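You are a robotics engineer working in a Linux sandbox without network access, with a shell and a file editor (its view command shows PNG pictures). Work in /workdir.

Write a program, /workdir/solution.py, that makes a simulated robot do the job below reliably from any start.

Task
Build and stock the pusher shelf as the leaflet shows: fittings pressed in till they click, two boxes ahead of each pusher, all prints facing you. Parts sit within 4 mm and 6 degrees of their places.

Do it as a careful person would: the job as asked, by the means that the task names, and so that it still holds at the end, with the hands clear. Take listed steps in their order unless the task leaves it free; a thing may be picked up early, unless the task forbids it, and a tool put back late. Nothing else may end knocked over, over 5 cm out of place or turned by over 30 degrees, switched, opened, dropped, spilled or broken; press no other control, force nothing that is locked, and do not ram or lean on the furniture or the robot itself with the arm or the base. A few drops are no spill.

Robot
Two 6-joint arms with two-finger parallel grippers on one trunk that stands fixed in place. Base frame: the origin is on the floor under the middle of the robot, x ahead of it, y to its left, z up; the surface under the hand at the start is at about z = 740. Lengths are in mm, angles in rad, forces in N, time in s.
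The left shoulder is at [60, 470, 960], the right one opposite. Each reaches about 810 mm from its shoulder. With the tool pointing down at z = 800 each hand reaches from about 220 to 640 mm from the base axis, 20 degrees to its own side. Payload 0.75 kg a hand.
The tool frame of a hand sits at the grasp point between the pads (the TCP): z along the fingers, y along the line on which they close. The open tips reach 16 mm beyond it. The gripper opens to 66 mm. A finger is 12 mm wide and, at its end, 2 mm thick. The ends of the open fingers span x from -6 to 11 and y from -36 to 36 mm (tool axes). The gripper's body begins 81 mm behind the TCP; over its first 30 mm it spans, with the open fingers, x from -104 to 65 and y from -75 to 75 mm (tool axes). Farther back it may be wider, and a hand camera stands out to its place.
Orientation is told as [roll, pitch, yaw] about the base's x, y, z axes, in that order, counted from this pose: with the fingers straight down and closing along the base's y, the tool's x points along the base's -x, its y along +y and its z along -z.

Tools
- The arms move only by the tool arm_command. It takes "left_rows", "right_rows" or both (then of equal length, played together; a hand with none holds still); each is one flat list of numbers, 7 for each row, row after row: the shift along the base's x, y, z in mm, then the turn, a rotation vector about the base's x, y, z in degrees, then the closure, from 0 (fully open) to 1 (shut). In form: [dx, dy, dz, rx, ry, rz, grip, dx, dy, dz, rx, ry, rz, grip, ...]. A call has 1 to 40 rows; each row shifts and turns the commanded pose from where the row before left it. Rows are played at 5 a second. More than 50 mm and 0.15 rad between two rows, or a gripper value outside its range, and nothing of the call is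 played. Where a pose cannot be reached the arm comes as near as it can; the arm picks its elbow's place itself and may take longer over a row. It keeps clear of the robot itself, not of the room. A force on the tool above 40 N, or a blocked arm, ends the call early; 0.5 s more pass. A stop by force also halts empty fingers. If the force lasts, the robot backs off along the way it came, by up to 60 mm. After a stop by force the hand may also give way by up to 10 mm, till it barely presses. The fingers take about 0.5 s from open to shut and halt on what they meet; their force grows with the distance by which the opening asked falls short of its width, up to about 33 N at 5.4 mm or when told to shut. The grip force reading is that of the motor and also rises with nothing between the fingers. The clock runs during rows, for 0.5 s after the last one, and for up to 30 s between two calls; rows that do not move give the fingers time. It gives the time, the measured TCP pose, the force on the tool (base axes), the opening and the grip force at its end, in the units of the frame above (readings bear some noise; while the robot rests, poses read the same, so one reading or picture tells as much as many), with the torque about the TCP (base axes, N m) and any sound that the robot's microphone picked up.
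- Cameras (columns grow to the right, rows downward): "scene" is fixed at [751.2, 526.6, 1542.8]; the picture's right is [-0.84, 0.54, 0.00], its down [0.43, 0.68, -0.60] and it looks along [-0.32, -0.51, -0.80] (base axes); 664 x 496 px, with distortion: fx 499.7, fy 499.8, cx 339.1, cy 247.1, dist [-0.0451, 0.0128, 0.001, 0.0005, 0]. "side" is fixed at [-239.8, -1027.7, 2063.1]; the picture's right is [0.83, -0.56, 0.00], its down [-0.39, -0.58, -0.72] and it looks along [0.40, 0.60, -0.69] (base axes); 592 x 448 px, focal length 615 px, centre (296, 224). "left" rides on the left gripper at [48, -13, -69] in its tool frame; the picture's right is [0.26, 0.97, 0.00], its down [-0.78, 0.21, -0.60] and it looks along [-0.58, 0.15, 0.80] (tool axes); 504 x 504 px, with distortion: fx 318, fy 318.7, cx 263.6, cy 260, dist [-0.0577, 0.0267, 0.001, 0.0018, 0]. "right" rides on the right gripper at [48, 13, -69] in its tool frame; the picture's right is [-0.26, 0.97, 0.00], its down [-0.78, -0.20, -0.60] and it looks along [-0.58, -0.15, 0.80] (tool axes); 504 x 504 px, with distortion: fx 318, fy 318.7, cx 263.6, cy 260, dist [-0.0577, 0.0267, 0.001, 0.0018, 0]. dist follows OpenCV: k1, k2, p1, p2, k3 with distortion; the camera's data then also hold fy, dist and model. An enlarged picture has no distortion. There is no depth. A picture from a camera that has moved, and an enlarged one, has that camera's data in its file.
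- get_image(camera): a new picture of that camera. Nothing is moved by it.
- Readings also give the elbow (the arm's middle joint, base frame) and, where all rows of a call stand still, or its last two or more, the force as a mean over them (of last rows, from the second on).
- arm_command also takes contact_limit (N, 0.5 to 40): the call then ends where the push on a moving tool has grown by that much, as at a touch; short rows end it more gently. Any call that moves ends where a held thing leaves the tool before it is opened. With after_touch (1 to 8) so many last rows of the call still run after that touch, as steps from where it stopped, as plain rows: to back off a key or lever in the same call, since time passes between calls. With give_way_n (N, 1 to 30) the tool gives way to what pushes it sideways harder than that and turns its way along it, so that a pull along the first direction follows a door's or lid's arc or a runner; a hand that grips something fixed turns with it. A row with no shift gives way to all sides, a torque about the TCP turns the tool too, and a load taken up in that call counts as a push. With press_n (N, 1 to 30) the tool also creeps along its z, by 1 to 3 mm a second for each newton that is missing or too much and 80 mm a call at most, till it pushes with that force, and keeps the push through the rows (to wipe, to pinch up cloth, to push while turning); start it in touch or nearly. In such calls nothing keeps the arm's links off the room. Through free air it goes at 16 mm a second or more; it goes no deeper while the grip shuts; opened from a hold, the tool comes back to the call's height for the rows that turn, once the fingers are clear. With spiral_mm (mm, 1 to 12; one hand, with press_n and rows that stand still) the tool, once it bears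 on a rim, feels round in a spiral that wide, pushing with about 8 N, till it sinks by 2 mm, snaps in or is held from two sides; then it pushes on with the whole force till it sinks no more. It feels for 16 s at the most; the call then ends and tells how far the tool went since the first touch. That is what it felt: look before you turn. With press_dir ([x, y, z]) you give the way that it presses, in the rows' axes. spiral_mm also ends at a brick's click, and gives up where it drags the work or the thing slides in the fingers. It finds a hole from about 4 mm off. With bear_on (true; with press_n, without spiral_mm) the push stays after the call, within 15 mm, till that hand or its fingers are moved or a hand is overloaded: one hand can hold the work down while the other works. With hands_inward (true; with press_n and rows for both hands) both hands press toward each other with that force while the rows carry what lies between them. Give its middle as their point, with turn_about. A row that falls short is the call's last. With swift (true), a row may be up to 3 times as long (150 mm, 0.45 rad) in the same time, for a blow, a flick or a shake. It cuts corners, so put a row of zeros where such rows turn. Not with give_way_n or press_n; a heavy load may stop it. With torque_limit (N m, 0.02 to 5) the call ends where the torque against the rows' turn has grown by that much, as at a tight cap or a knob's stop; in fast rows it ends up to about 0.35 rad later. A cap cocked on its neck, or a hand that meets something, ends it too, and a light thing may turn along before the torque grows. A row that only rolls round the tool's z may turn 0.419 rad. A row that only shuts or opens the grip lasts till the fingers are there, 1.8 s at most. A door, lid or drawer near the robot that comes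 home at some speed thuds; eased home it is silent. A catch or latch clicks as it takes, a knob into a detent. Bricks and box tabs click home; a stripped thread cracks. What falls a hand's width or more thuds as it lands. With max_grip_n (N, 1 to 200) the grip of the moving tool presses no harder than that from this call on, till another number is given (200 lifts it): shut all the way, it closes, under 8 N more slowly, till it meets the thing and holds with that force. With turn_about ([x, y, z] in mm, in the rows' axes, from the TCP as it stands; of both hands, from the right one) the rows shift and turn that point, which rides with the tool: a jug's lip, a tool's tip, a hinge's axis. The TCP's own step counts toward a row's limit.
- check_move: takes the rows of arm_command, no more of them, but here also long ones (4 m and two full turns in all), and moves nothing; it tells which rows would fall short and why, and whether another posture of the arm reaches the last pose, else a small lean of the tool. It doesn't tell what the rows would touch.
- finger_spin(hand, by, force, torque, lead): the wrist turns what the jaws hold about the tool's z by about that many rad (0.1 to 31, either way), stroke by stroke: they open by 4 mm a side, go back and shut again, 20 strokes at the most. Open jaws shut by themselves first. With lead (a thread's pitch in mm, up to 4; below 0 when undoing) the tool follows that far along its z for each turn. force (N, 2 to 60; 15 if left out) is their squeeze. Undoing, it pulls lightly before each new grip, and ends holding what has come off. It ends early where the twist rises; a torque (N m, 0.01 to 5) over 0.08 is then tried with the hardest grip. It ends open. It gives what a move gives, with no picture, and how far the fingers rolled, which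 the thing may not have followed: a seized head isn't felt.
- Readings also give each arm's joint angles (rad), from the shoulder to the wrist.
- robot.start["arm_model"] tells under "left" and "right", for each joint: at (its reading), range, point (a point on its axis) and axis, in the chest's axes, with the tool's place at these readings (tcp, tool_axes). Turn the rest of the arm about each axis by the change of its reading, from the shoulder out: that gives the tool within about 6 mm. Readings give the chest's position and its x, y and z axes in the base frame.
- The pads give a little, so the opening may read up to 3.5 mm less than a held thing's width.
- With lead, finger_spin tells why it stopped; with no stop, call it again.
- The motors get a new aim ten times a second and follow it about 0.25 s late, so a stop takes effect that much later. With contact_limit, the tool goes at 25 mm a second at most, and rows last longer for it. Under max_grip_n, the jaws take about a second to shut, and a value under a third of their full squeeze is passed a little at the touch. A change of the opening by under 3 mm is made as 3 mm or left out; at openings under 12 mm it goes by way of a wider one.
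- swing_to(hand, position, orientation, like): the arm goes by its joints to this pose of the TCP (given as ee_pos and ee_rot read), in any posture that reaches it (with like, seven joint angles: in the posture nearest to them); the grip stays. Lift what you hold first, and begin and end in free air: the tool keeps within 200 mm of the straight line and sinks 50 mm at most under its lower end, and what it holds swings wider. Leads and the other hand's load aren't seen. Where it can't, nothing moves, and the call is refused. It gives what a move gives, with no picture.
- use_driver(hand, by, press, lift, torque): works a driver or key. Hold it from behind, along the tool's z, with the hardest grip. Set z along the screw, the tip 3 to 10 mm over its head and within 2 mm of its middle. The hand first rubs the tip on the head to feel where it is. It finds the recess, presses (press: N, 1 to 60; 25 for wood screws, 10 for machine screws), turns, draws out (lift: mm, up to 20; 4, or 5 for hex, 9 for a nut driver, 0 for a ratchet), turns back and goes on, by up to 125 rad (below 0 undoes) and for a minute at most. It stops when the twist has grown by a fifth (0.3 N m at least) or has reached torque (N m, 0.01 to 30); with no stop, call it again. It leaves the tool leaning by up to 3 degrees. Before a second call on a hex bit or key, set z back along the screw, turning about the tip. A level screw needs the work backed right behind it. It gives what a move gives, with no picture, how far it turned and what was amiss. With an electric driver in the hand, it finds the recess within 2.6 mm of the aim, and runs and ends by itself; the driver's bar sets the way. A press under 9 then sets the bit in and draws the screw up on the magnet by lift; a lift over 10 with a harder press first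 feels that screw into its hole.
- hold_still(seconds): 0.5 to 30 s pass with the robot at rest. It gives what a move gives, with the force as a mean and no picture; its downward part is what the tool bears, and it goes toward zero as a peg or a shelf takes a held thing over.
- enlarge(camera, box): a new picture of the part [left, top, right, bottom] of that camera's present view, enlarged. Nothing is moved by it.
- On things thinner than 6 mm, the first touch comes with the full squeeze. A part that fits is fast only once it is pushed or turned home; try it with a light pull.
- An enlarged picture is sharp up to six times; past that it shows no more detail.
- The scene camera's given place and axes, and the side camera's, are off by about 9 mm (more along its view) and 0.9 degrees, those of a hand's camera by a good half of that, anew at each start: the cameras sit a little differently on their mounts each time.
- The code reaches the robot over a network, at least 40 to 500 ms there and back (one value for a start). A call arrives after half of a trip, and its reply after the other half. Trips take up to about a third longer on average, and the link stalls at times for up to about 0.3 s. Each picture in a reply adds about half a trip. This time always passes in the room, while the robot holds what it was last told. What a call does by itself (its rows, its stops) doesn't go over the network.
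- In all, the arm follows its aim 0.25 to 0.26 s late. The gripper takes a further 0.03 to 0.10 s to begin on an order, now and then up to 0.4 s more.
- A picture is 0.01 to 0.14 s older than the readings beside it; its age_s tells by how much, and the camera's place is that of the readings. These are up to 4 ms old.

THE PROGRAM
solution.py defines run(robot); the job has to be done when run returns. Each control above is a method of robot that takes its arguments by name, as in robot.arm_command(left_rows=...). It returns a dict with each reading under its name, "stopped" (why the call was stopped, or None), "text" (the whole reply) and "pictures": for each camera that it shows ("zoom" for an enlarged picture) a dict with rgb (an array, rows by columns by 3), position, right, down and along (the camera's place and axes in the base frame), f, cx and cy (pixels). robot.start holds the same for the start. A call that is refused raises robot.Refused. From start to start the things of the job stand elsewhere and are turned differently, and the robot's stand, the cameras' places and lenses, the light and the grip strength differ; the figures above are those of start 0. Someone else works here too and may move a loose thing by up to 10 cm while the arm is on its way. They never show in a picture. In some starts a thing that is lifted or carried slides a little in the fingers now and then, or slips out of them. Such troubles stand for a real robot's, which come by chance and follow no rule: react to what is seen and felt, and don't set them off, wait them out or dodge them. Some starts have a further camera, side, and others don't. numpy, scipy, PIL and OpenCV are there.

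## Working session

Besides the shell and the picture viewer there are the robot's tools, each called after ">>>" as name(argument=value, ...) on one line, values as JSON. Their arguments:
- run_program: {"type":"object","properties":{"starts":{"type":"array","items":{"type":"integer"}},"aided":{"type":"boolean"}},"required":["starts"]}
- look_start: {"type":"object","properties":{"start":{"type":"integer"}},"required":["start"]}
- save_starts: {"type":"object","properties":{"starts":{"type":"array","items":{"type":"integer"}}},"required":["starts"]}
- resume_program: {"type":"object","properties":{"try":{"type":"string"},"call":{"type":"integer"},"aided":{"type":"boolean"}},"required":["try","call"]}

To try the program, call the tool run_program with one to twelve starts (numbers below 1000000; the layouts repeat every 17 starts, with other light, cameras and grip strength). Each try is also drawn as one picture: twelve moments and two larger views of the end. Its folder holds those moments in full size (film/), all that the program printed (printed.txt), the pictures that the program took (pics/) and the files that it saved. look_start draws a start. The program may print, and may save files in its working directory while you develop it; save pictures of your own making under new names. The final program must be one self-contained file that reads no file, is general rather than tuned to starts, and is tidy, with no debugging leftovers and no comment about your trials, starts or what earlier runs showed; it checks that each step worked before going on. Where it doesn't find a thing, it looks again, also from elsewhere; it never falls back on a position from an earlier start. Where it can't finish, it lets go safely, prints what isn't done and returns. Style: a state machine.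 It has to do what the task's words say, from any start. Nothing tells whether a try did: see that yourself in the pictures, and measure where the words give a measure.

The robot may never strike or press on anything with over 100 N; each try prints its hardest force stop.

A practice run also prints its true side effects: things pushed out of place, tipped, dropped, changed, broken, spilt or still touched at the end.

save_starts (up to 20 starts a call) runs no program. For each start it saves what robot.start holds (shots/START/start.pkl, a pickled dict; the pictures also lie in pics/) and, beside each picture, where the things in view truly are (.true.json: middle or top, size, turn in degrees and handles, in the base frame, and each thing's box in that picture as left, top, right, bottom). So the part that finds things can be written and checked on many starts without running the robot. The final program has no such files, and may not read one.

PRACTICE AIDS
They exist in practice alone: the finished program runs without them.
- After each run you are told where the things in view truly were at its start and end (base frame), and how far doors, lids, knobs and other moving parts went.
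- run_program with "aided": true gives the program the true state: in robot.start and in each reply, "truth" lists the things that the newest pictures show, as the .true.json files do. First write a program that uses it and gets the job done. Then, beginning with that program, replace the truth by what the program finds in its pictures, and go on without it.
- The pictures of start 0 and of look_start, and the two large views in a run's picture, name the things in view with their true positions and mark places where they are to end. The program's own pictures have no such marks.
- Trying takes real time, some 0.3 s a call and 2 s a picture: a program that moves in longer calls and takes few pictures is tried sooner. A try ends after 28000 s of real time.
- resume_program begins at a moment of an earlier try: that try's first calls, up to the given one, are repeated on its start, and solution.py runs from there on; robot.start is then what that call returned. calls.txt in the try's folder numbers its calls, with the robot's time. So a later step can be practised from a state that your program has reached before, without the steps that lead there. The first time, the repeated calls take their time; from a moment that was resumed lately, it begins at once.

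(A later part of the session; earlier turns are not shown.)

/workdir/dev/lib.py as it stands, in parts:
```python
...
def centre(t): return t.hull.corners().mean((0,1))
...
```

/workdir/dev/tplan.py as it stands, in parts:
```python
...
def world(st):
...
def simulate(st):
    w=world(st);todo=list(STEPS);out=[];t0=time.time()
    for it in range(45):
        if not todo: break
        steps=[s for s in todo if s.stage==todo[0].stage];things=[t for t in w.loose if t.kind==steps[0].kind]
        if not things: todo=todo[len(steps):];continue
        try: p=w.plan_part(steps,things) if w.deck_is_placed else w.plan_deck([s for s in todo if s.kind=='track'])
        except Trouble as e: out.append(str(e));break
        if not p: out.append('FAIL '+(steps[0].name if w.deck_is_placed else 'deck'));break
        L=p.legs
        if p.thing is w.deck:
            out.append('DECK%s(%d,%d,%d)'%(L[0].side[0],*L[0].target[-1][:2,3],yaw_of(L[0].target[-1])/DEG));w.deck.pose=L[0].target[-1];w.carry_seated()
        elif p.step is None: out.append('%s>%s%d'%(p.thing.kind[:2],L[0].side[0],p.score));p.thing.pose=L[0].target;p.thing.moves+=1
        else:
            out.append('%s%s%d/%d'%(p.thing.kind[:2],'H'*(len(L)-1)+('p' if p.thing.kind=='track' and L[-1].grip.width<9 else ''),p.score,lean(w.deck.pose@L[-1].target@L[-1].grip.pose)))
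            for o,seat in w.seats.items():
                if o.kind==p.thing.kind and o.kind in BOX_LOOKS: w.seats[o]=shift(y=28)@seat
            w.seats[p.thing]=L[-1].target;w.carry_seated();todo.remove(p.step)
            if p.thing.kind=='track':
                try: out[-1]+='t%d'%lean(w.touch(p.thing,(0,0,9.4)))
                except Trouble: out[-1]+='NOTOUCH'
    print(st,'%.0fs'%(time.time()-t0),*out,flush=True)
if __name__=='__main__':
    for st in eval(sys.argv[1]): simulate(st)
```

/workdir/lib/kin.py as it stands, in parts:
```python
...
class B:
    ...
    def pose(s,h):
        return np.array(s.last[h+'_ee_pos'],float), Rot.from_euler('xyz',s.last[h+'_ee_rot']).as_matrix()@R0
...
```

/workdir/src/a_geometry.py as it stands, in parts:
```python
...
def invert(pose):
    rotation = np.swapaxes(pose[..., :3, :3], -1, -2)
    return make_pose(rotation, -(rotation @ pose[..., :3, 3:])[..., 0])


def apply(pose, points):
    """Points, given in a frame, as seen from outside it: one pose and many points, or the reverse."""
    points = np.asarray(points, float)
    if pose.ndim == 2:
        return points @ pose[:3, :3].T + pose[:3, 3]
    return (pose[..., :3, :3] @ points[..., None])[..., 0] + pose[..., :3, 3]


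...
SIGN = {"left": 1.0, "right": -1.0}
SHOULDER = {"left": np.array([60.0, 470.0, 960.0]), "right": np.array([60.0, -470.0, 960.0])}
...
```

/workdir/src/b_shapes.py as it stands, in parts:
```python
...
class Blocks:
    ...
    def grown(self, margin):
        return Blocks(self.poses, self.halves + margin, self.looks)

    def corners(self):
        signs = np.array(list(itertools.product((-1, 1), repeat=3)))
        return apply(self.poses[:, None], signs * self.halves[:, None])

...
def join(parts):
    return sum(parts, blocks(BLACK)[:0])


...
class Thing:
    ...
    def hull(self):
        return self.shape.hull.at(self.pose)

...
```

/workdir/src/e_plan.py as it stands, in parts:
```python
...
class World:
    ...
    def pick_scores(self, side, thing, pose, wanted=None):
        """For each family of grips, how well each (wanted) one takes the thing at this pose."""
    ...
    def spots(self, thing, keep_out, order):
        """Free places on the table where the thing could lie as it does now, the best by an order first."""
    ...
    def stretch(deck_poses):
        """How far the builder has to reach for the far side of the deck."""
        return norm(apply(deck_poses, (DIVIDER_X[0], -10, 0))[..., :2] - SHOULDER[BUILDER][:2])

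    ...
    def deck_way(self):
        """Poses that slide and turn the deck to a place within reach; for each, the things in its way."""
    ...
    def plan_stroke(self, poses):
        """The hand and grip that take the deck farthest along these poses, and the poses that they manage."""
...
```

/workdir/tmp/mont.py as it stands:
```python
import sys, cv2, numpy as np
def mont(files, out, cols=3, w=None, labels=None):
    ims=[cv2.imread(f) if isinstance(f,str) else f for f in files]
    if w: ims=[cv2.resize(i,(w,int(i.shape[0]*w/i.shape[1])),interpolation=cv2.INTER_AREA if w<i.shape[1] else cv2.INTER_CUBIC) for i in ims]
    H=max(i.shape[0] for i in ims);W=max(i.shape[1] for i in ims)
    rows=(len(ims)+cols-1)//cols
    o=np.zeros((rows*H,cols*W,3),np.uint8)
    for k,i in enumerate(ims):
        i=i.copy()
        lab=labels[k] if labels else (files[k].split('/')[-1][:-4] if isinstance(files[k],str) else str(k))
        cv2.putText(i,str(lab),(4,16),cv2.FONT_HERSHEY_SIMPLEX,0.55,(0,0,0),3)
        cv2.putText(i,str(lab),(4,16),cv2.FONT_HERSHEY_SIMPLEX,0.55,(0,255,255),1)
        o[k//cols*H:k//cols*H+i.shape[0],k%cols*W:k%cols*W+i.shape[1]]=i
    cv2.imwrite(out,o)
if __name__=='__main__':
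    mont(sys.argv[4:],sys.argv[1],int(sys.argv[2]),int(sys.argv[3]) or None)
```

```bash
cd /workdir; cat >> dev/lib.py <<'E'
COL={'teal':(160,160,0),'purple':(200,0,130),'orange':(0,130,255),'deck':(0,0,0),'track':(100,100,100),'divider':(255,120,0),'fence':(0,160,0),'strip':(0,0,255),'stand':(0,160,220),'flag':(0,200,200),'leaflet':(180,180,180)}
def top(things,k=0.36,extra=()):
    im=np.full((int(700*k),int(1100*k),3),255,np.uint8);px=lambda P:np.c_[(550-P[:,1])*k,(880-P[:,0])*k].astype(np.int32)
    for h in SHOULDER: cv2.circle(im,tuple(map(int,px(SHOULDER[h][None])[0])),int(600*k),(220,220,220),1)
    for B,c in [(t.hull,COL[t.kind]) for t in things]+[(b,(0,0,255)) for b in extra]:
        for C in B.corners(): cv2.polylines(im,[cv2.convexHull(px(C))],True,c,1,cv2.LINE_AA)
    for t in things:
        if t.kind=='deck': cv2.polylines(im,[px(apply(t.pose,[(-114,-85,0),(114,-85,0)]))],True,(0,0,0),2,cv2.LINE_AA)
    cv2.rectangle(im,(0,0),(im.shape[1]-1,im.shape[0]-1),(0,0,0))
    return im
E
cat > dev/t8.py <<'E'
__name__='x';exec(open('/workdir/dev/tplan.py').read())
mont([top(world(s).things) for s in range(17)],'tmp/a.png',4,labels=[str(s) for s in range(17)])
E
python3 dev/t8.py
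```

```text
(no output)
```

View /workdir/tmp/a.png

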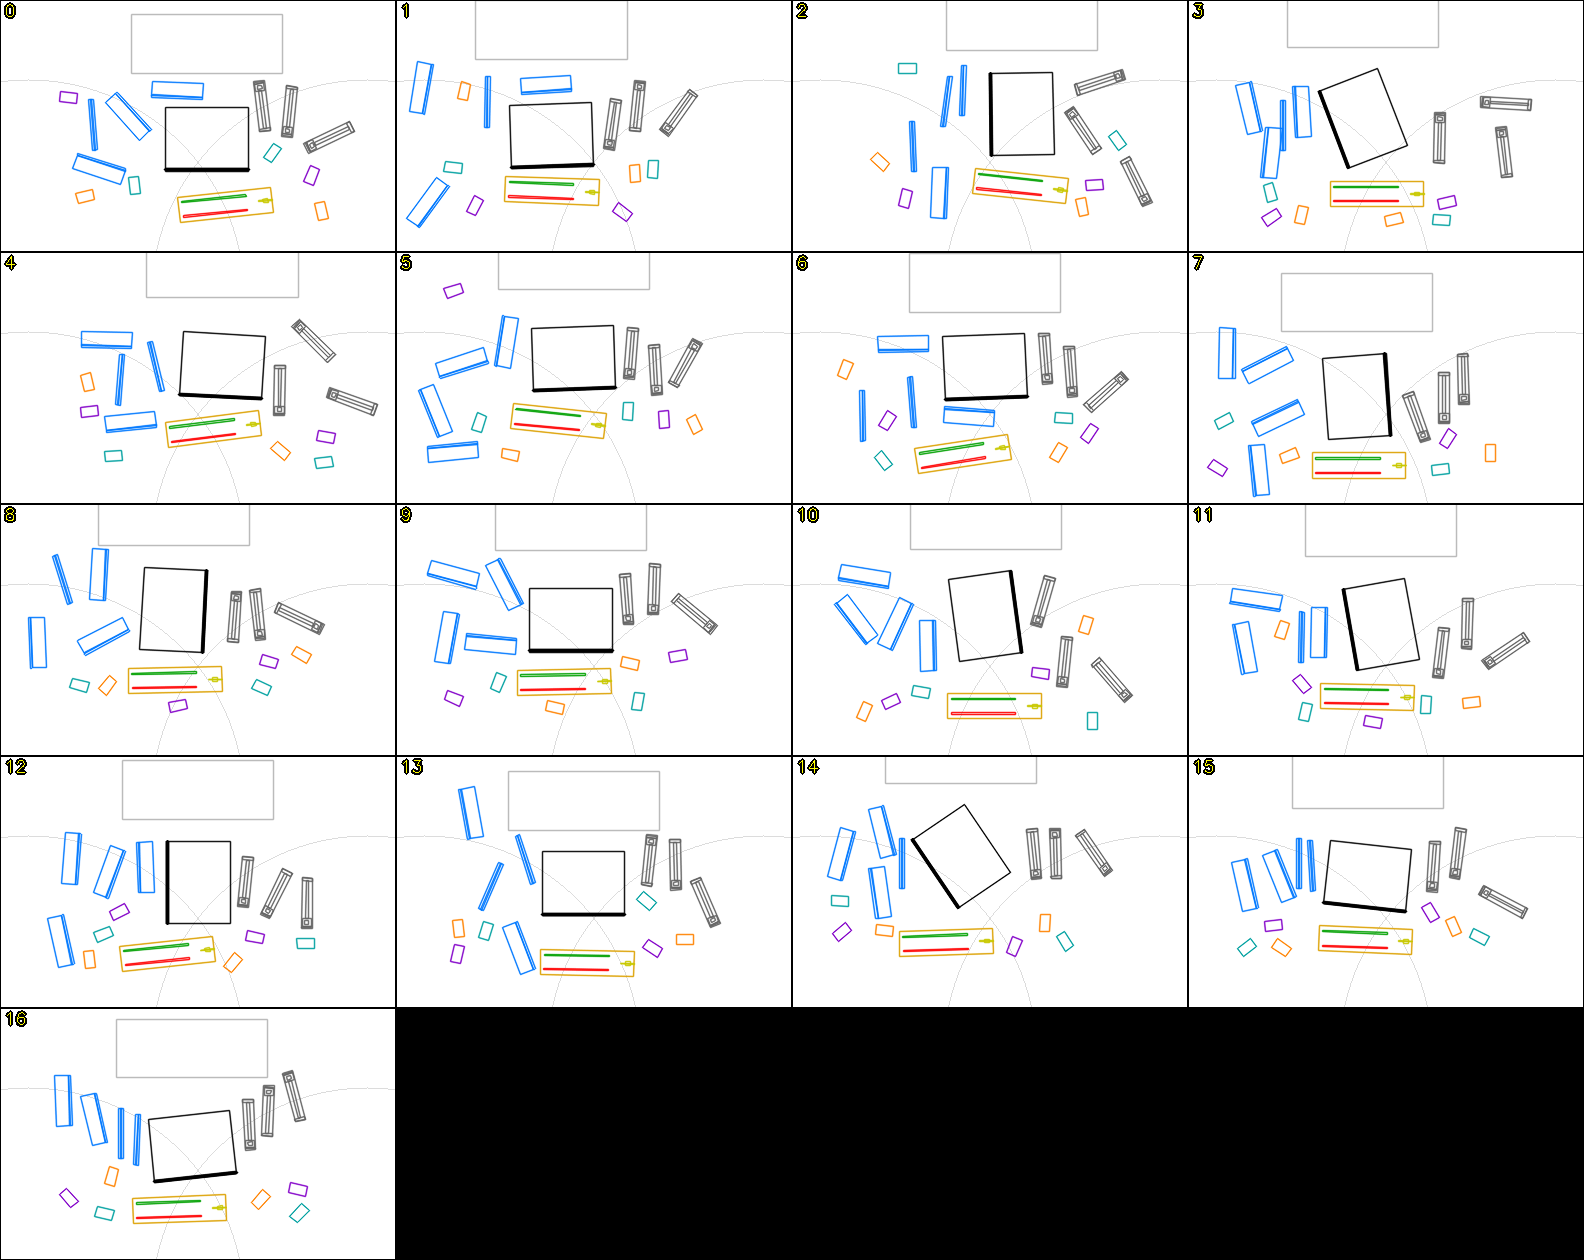

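```bash
cd /workdir; python3 - <<'E'
s=open('dev/tplan.py').read()
s=s.replace("*out,flush=True)\n","*out,flush=True)\n    return w,todo\n")
open('dev/tplan.py','w').write(s)
E
cat > dev/t8.py <<'E'
__name__='x';exec(open('/workdir/dev/tplan.py').read())
ims=[];lab=[]
for st in (2,5,6,8,9,12,14,15,16):
    w,todo=simulate(st)
    poses,bl=w.deck_way();free=next((k for k,t in enumerate(bl) if t),len(poses))
    print('   n',len(poses),'free',free,'end',poses[-1][:2,3],[t.kind for t in dict.fromkeys(t for b in bl for t in b)],'stroke',w.plan_stroke(poses) is not None, 'stretch',w.stretch(w.deck.pose))
    ims.append(top(w.things,0.45,[w.deck.shape.hull.at(p) for p in (poses[min(free,len(poses)-1)],poses[-1])]));lab.append(str(st))
mont(ims,'tmp/a.png',3,labels=lab)
E
python3 dev/t8.py
```

```text
2 1s tr27/8t15 DECKr(564,-88,-160) FAIL deck
   n 22 free 21 end [ 524. -120.] ['track'] stroke False stretch 729.3674416867385
5 0s trp18/38t45 DECKl(580,-14,-88) trp20/30t35 FAIL deck
   n 15 free 6 end [ 572. -180.] ['track'] stroke False stretch 751.0103729420191
6 0s trp24/23t30 trp20/30NOTOUCH FAIL deck
   n 15 free 13 end [ 548. -150.] ['track'] stroke False stretch 758.4458237105625
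8 5s trp18/38t40 DECKl(591,21,-3) tr>r17 DECKl(597,-24,-3) trp18/23t30 or>r34 FAIL deck
   n 38 free 38 end [ 596. -210.] [] stroke False stretch 622.4390727188879
9 1s trp19/30t35 tr>r23 DECKl(566,-30,-90) trp16/23t30 FAIL deck
   n 15 free 15 end [ 584. -195.] [] stroke False stretch 732.3195134311704
12 1s tr21/15t20 FAIL deck
   n 30 free 1 end [ 500. -105.] ['track'] stroke True stretch 742.3993803876725
14 8s tr>r27 DECKl(598,-10,-146) tr>r32 FAIL deck
   n 27 free 1 end [ 548. -150.] ['track'] stroke False stretch 806.367237039804
15 1s trp23/23t30 trp17/38t45 pu>r34 FAIL deck
   n 18 free 16 end [ 548. -150.] ['track'] stroke False stretch 787.1290711647583
16 1s trp29/8t20 DECKr(491,-42,-87) FAIL deck
   n 5 free 1 end [488. -90.] ['track'] stroke True stretch 669.9761879947199
```

View /workdir/tmp/a.png

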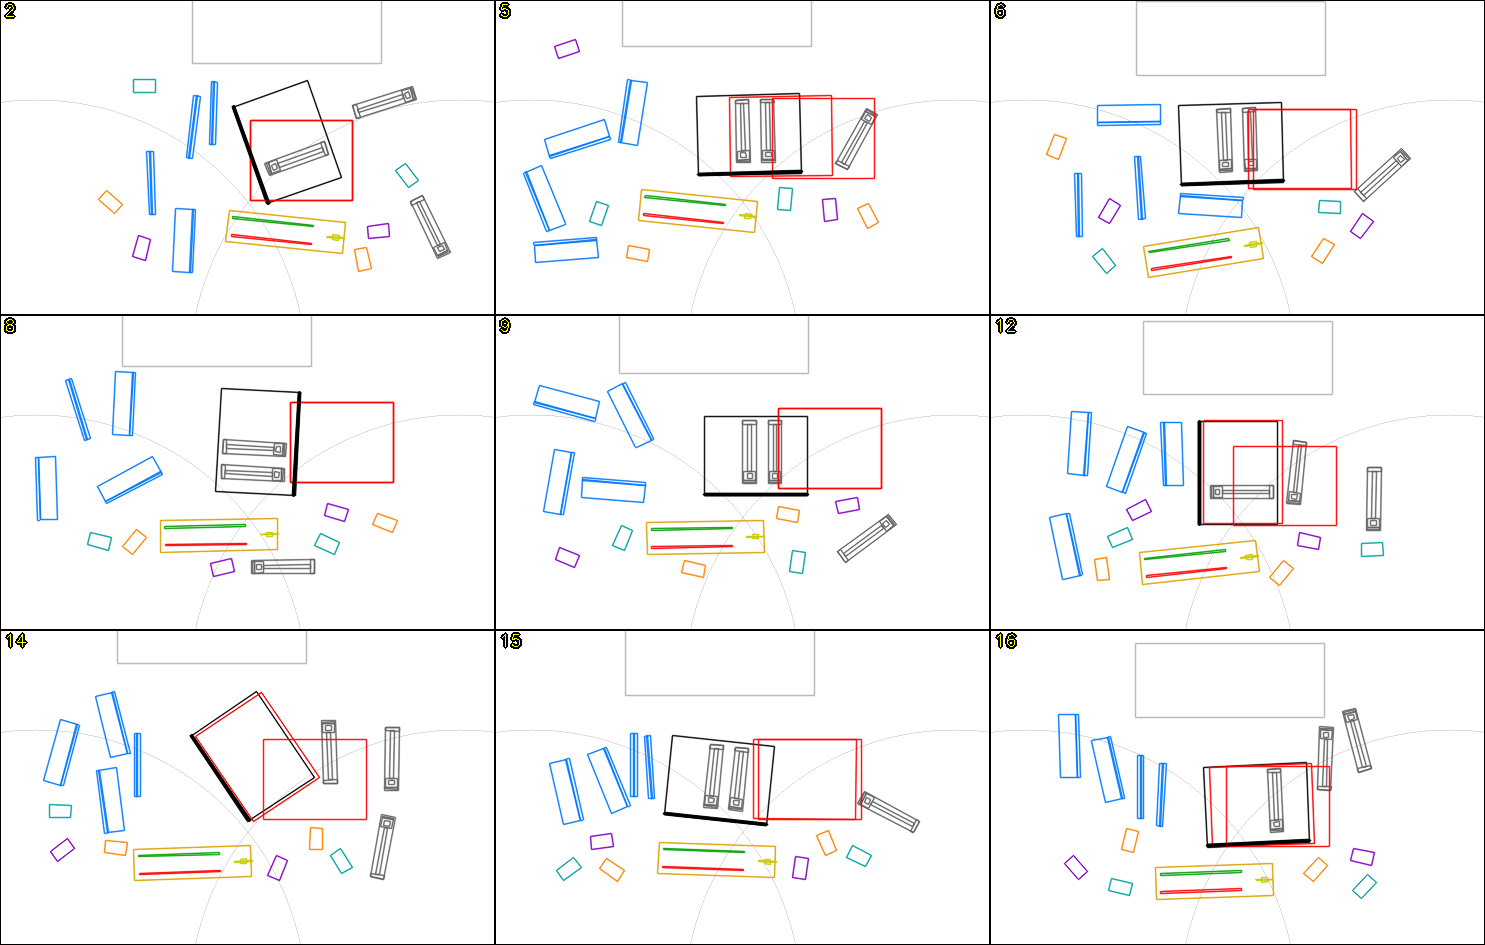

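```bash
cd /workdir; cat > dev/t8.py <<'E'
__name__='x';exec(open('/workdir/dev/tplan.py').read())
for st in (12,14,16):
    w,todo=simulate(st)
    poses,bl=w.deck_way()
    swept = join([w.deck.hull.at(pose @ invert(w.deck.pose)).grown(8) for pose in (*poses[::2], poses[-1])])
    for t in dict.fromkeys(t for b in bl for t in b):
        P={s:w.pick_scores(s,t,t.pose) for s in SIGN}
        print(t.kind,t.pose[:2,3],{s:[round(x.max()) for x in P[s]] for s in P},len(w.spots(t,swept,lambda p:0*p[:,0])),w.bounds.ravel())
for st in (0,1,7,10):
    w=world(st)
    for t in w.loose:
        P={s:w.pick_scores(s,t,t.pose) for s in SIGN}
        if max(x.max() for s in P for x in P[s])<15: print(st,t.kind,centre(t),{s:[round(x.max()) for x in P[s]] for s in P})
E
python3 dev/t8.py; python3 - <<'E'
import sys;sys.path.insert(0,'/workdir/tmp')
from mont import mont
import cv2
mont([cv2.imread(f'/workdir/shots/{s}/pics/000_scene.png') for s in (2,5,8,9,13,14)],'/workdir/tmp/a.png',3)
E
```

```text
12 2s tr21/15t20 FAIL deck
track [ 529. -132.] {'left': [-1000, -1001, -1000, -1000], 'right': [13, 16, -1000, 6]} 1 [ 278.54 -323.47  666.36  417.01]
14 9s tr>r27 DECKl(598,-10,-146) tr>r32 FAIL deck
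track [ 609. -182.] {'left': [-1000, -1001, -1000, -1000], 'right': [11, -1001, -1000, -1000]} 86 [ 322.54 -341.44  745.    452.31]
16 1s trp29/8t20 DECKr(491,-42,-87) FAIL deck
track [ 594. -195.] {'left': [-1000, -1001, -1000, -1000], 'right': [12, -1001, -1000, -1000]} 19 [ 281.54 -308.61  706.5   398.37]
0 divider [562.63 187.75 746.24] {'left': [-1000, 14, -1000], 'right': [-1000, -1000, -1000]}
0 divider [620.6   57.44 746.24] {'left': [-1000, -1000, -1000], 'right': [-1000, -1000, -1000]}
0 divider [419.   271.4  746.24] {'left': [-1000, 15, -1000], 'right': [-1000, -1000, -1000]}
0 track [ 600.96 -176.04  755.83] {'left': [-1000, -1001, -1000, -1000], 'right': [12, -1001, -1000, -1000]}
0 flag [ 322.95 -187.31  778.  ] {'left': [-1000, 5, -1000, -1000], 'right': [14, 13, -1000, -1000]}
1 divider [635.61 132.41 746.24] {'left': [-1000, -1000, -1000], 'right': [-1000, -1000, -1000]}
1 divider [634.54 471.72 746.24] {'left': [-1000, 14, -1000], 'right': [-1000, -1000, -1000]}
1 track [518.07 -48.76 755.83] {'left': [-1000, 8, 2, -1000], 'right': [8, 14, -1000, -1000]}
1 track [ 602.   -122.68  755.83] {'left': [-1000, -1001, -1000, -1000], 'right': [9, -1001, -1000, -1000]}
1 flag [346.06   4.78 778.  ] {'left': [13, 13, -1000, -1000], 'right': [12, 13, -1000, -1000]}
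7 divider [273.12 360.36 746.24] {'left': [-1000, 14, -1000], 'right': [-1000, -1000, -1000]}
7 track [ 457.92 -162.    755.83] {'left': [-1000, -1001, -1000, -1000], 'right': [14, 9, 0, -1000]}
7 flag [287. -37. 778.] {'left': [12, 13, -1000, -1000], 'right': [14, 13, -1000, -1000]}
10 divider [670.72 349.46 746.24] {'left': [-1000, -1000, -1000], 'right': [-1000, -1000, -1000]}
10 track [ 593.54 -142.57  755.83] {'left': [-1000, -1001, -1000, -1000], 'right': [8, 14, -1000, -1000]}
10 flag [ 318. -124.  778.] {'left': [4, 9, -1000, -1000], 'right': [14, 13, -1000, -1000]}
```

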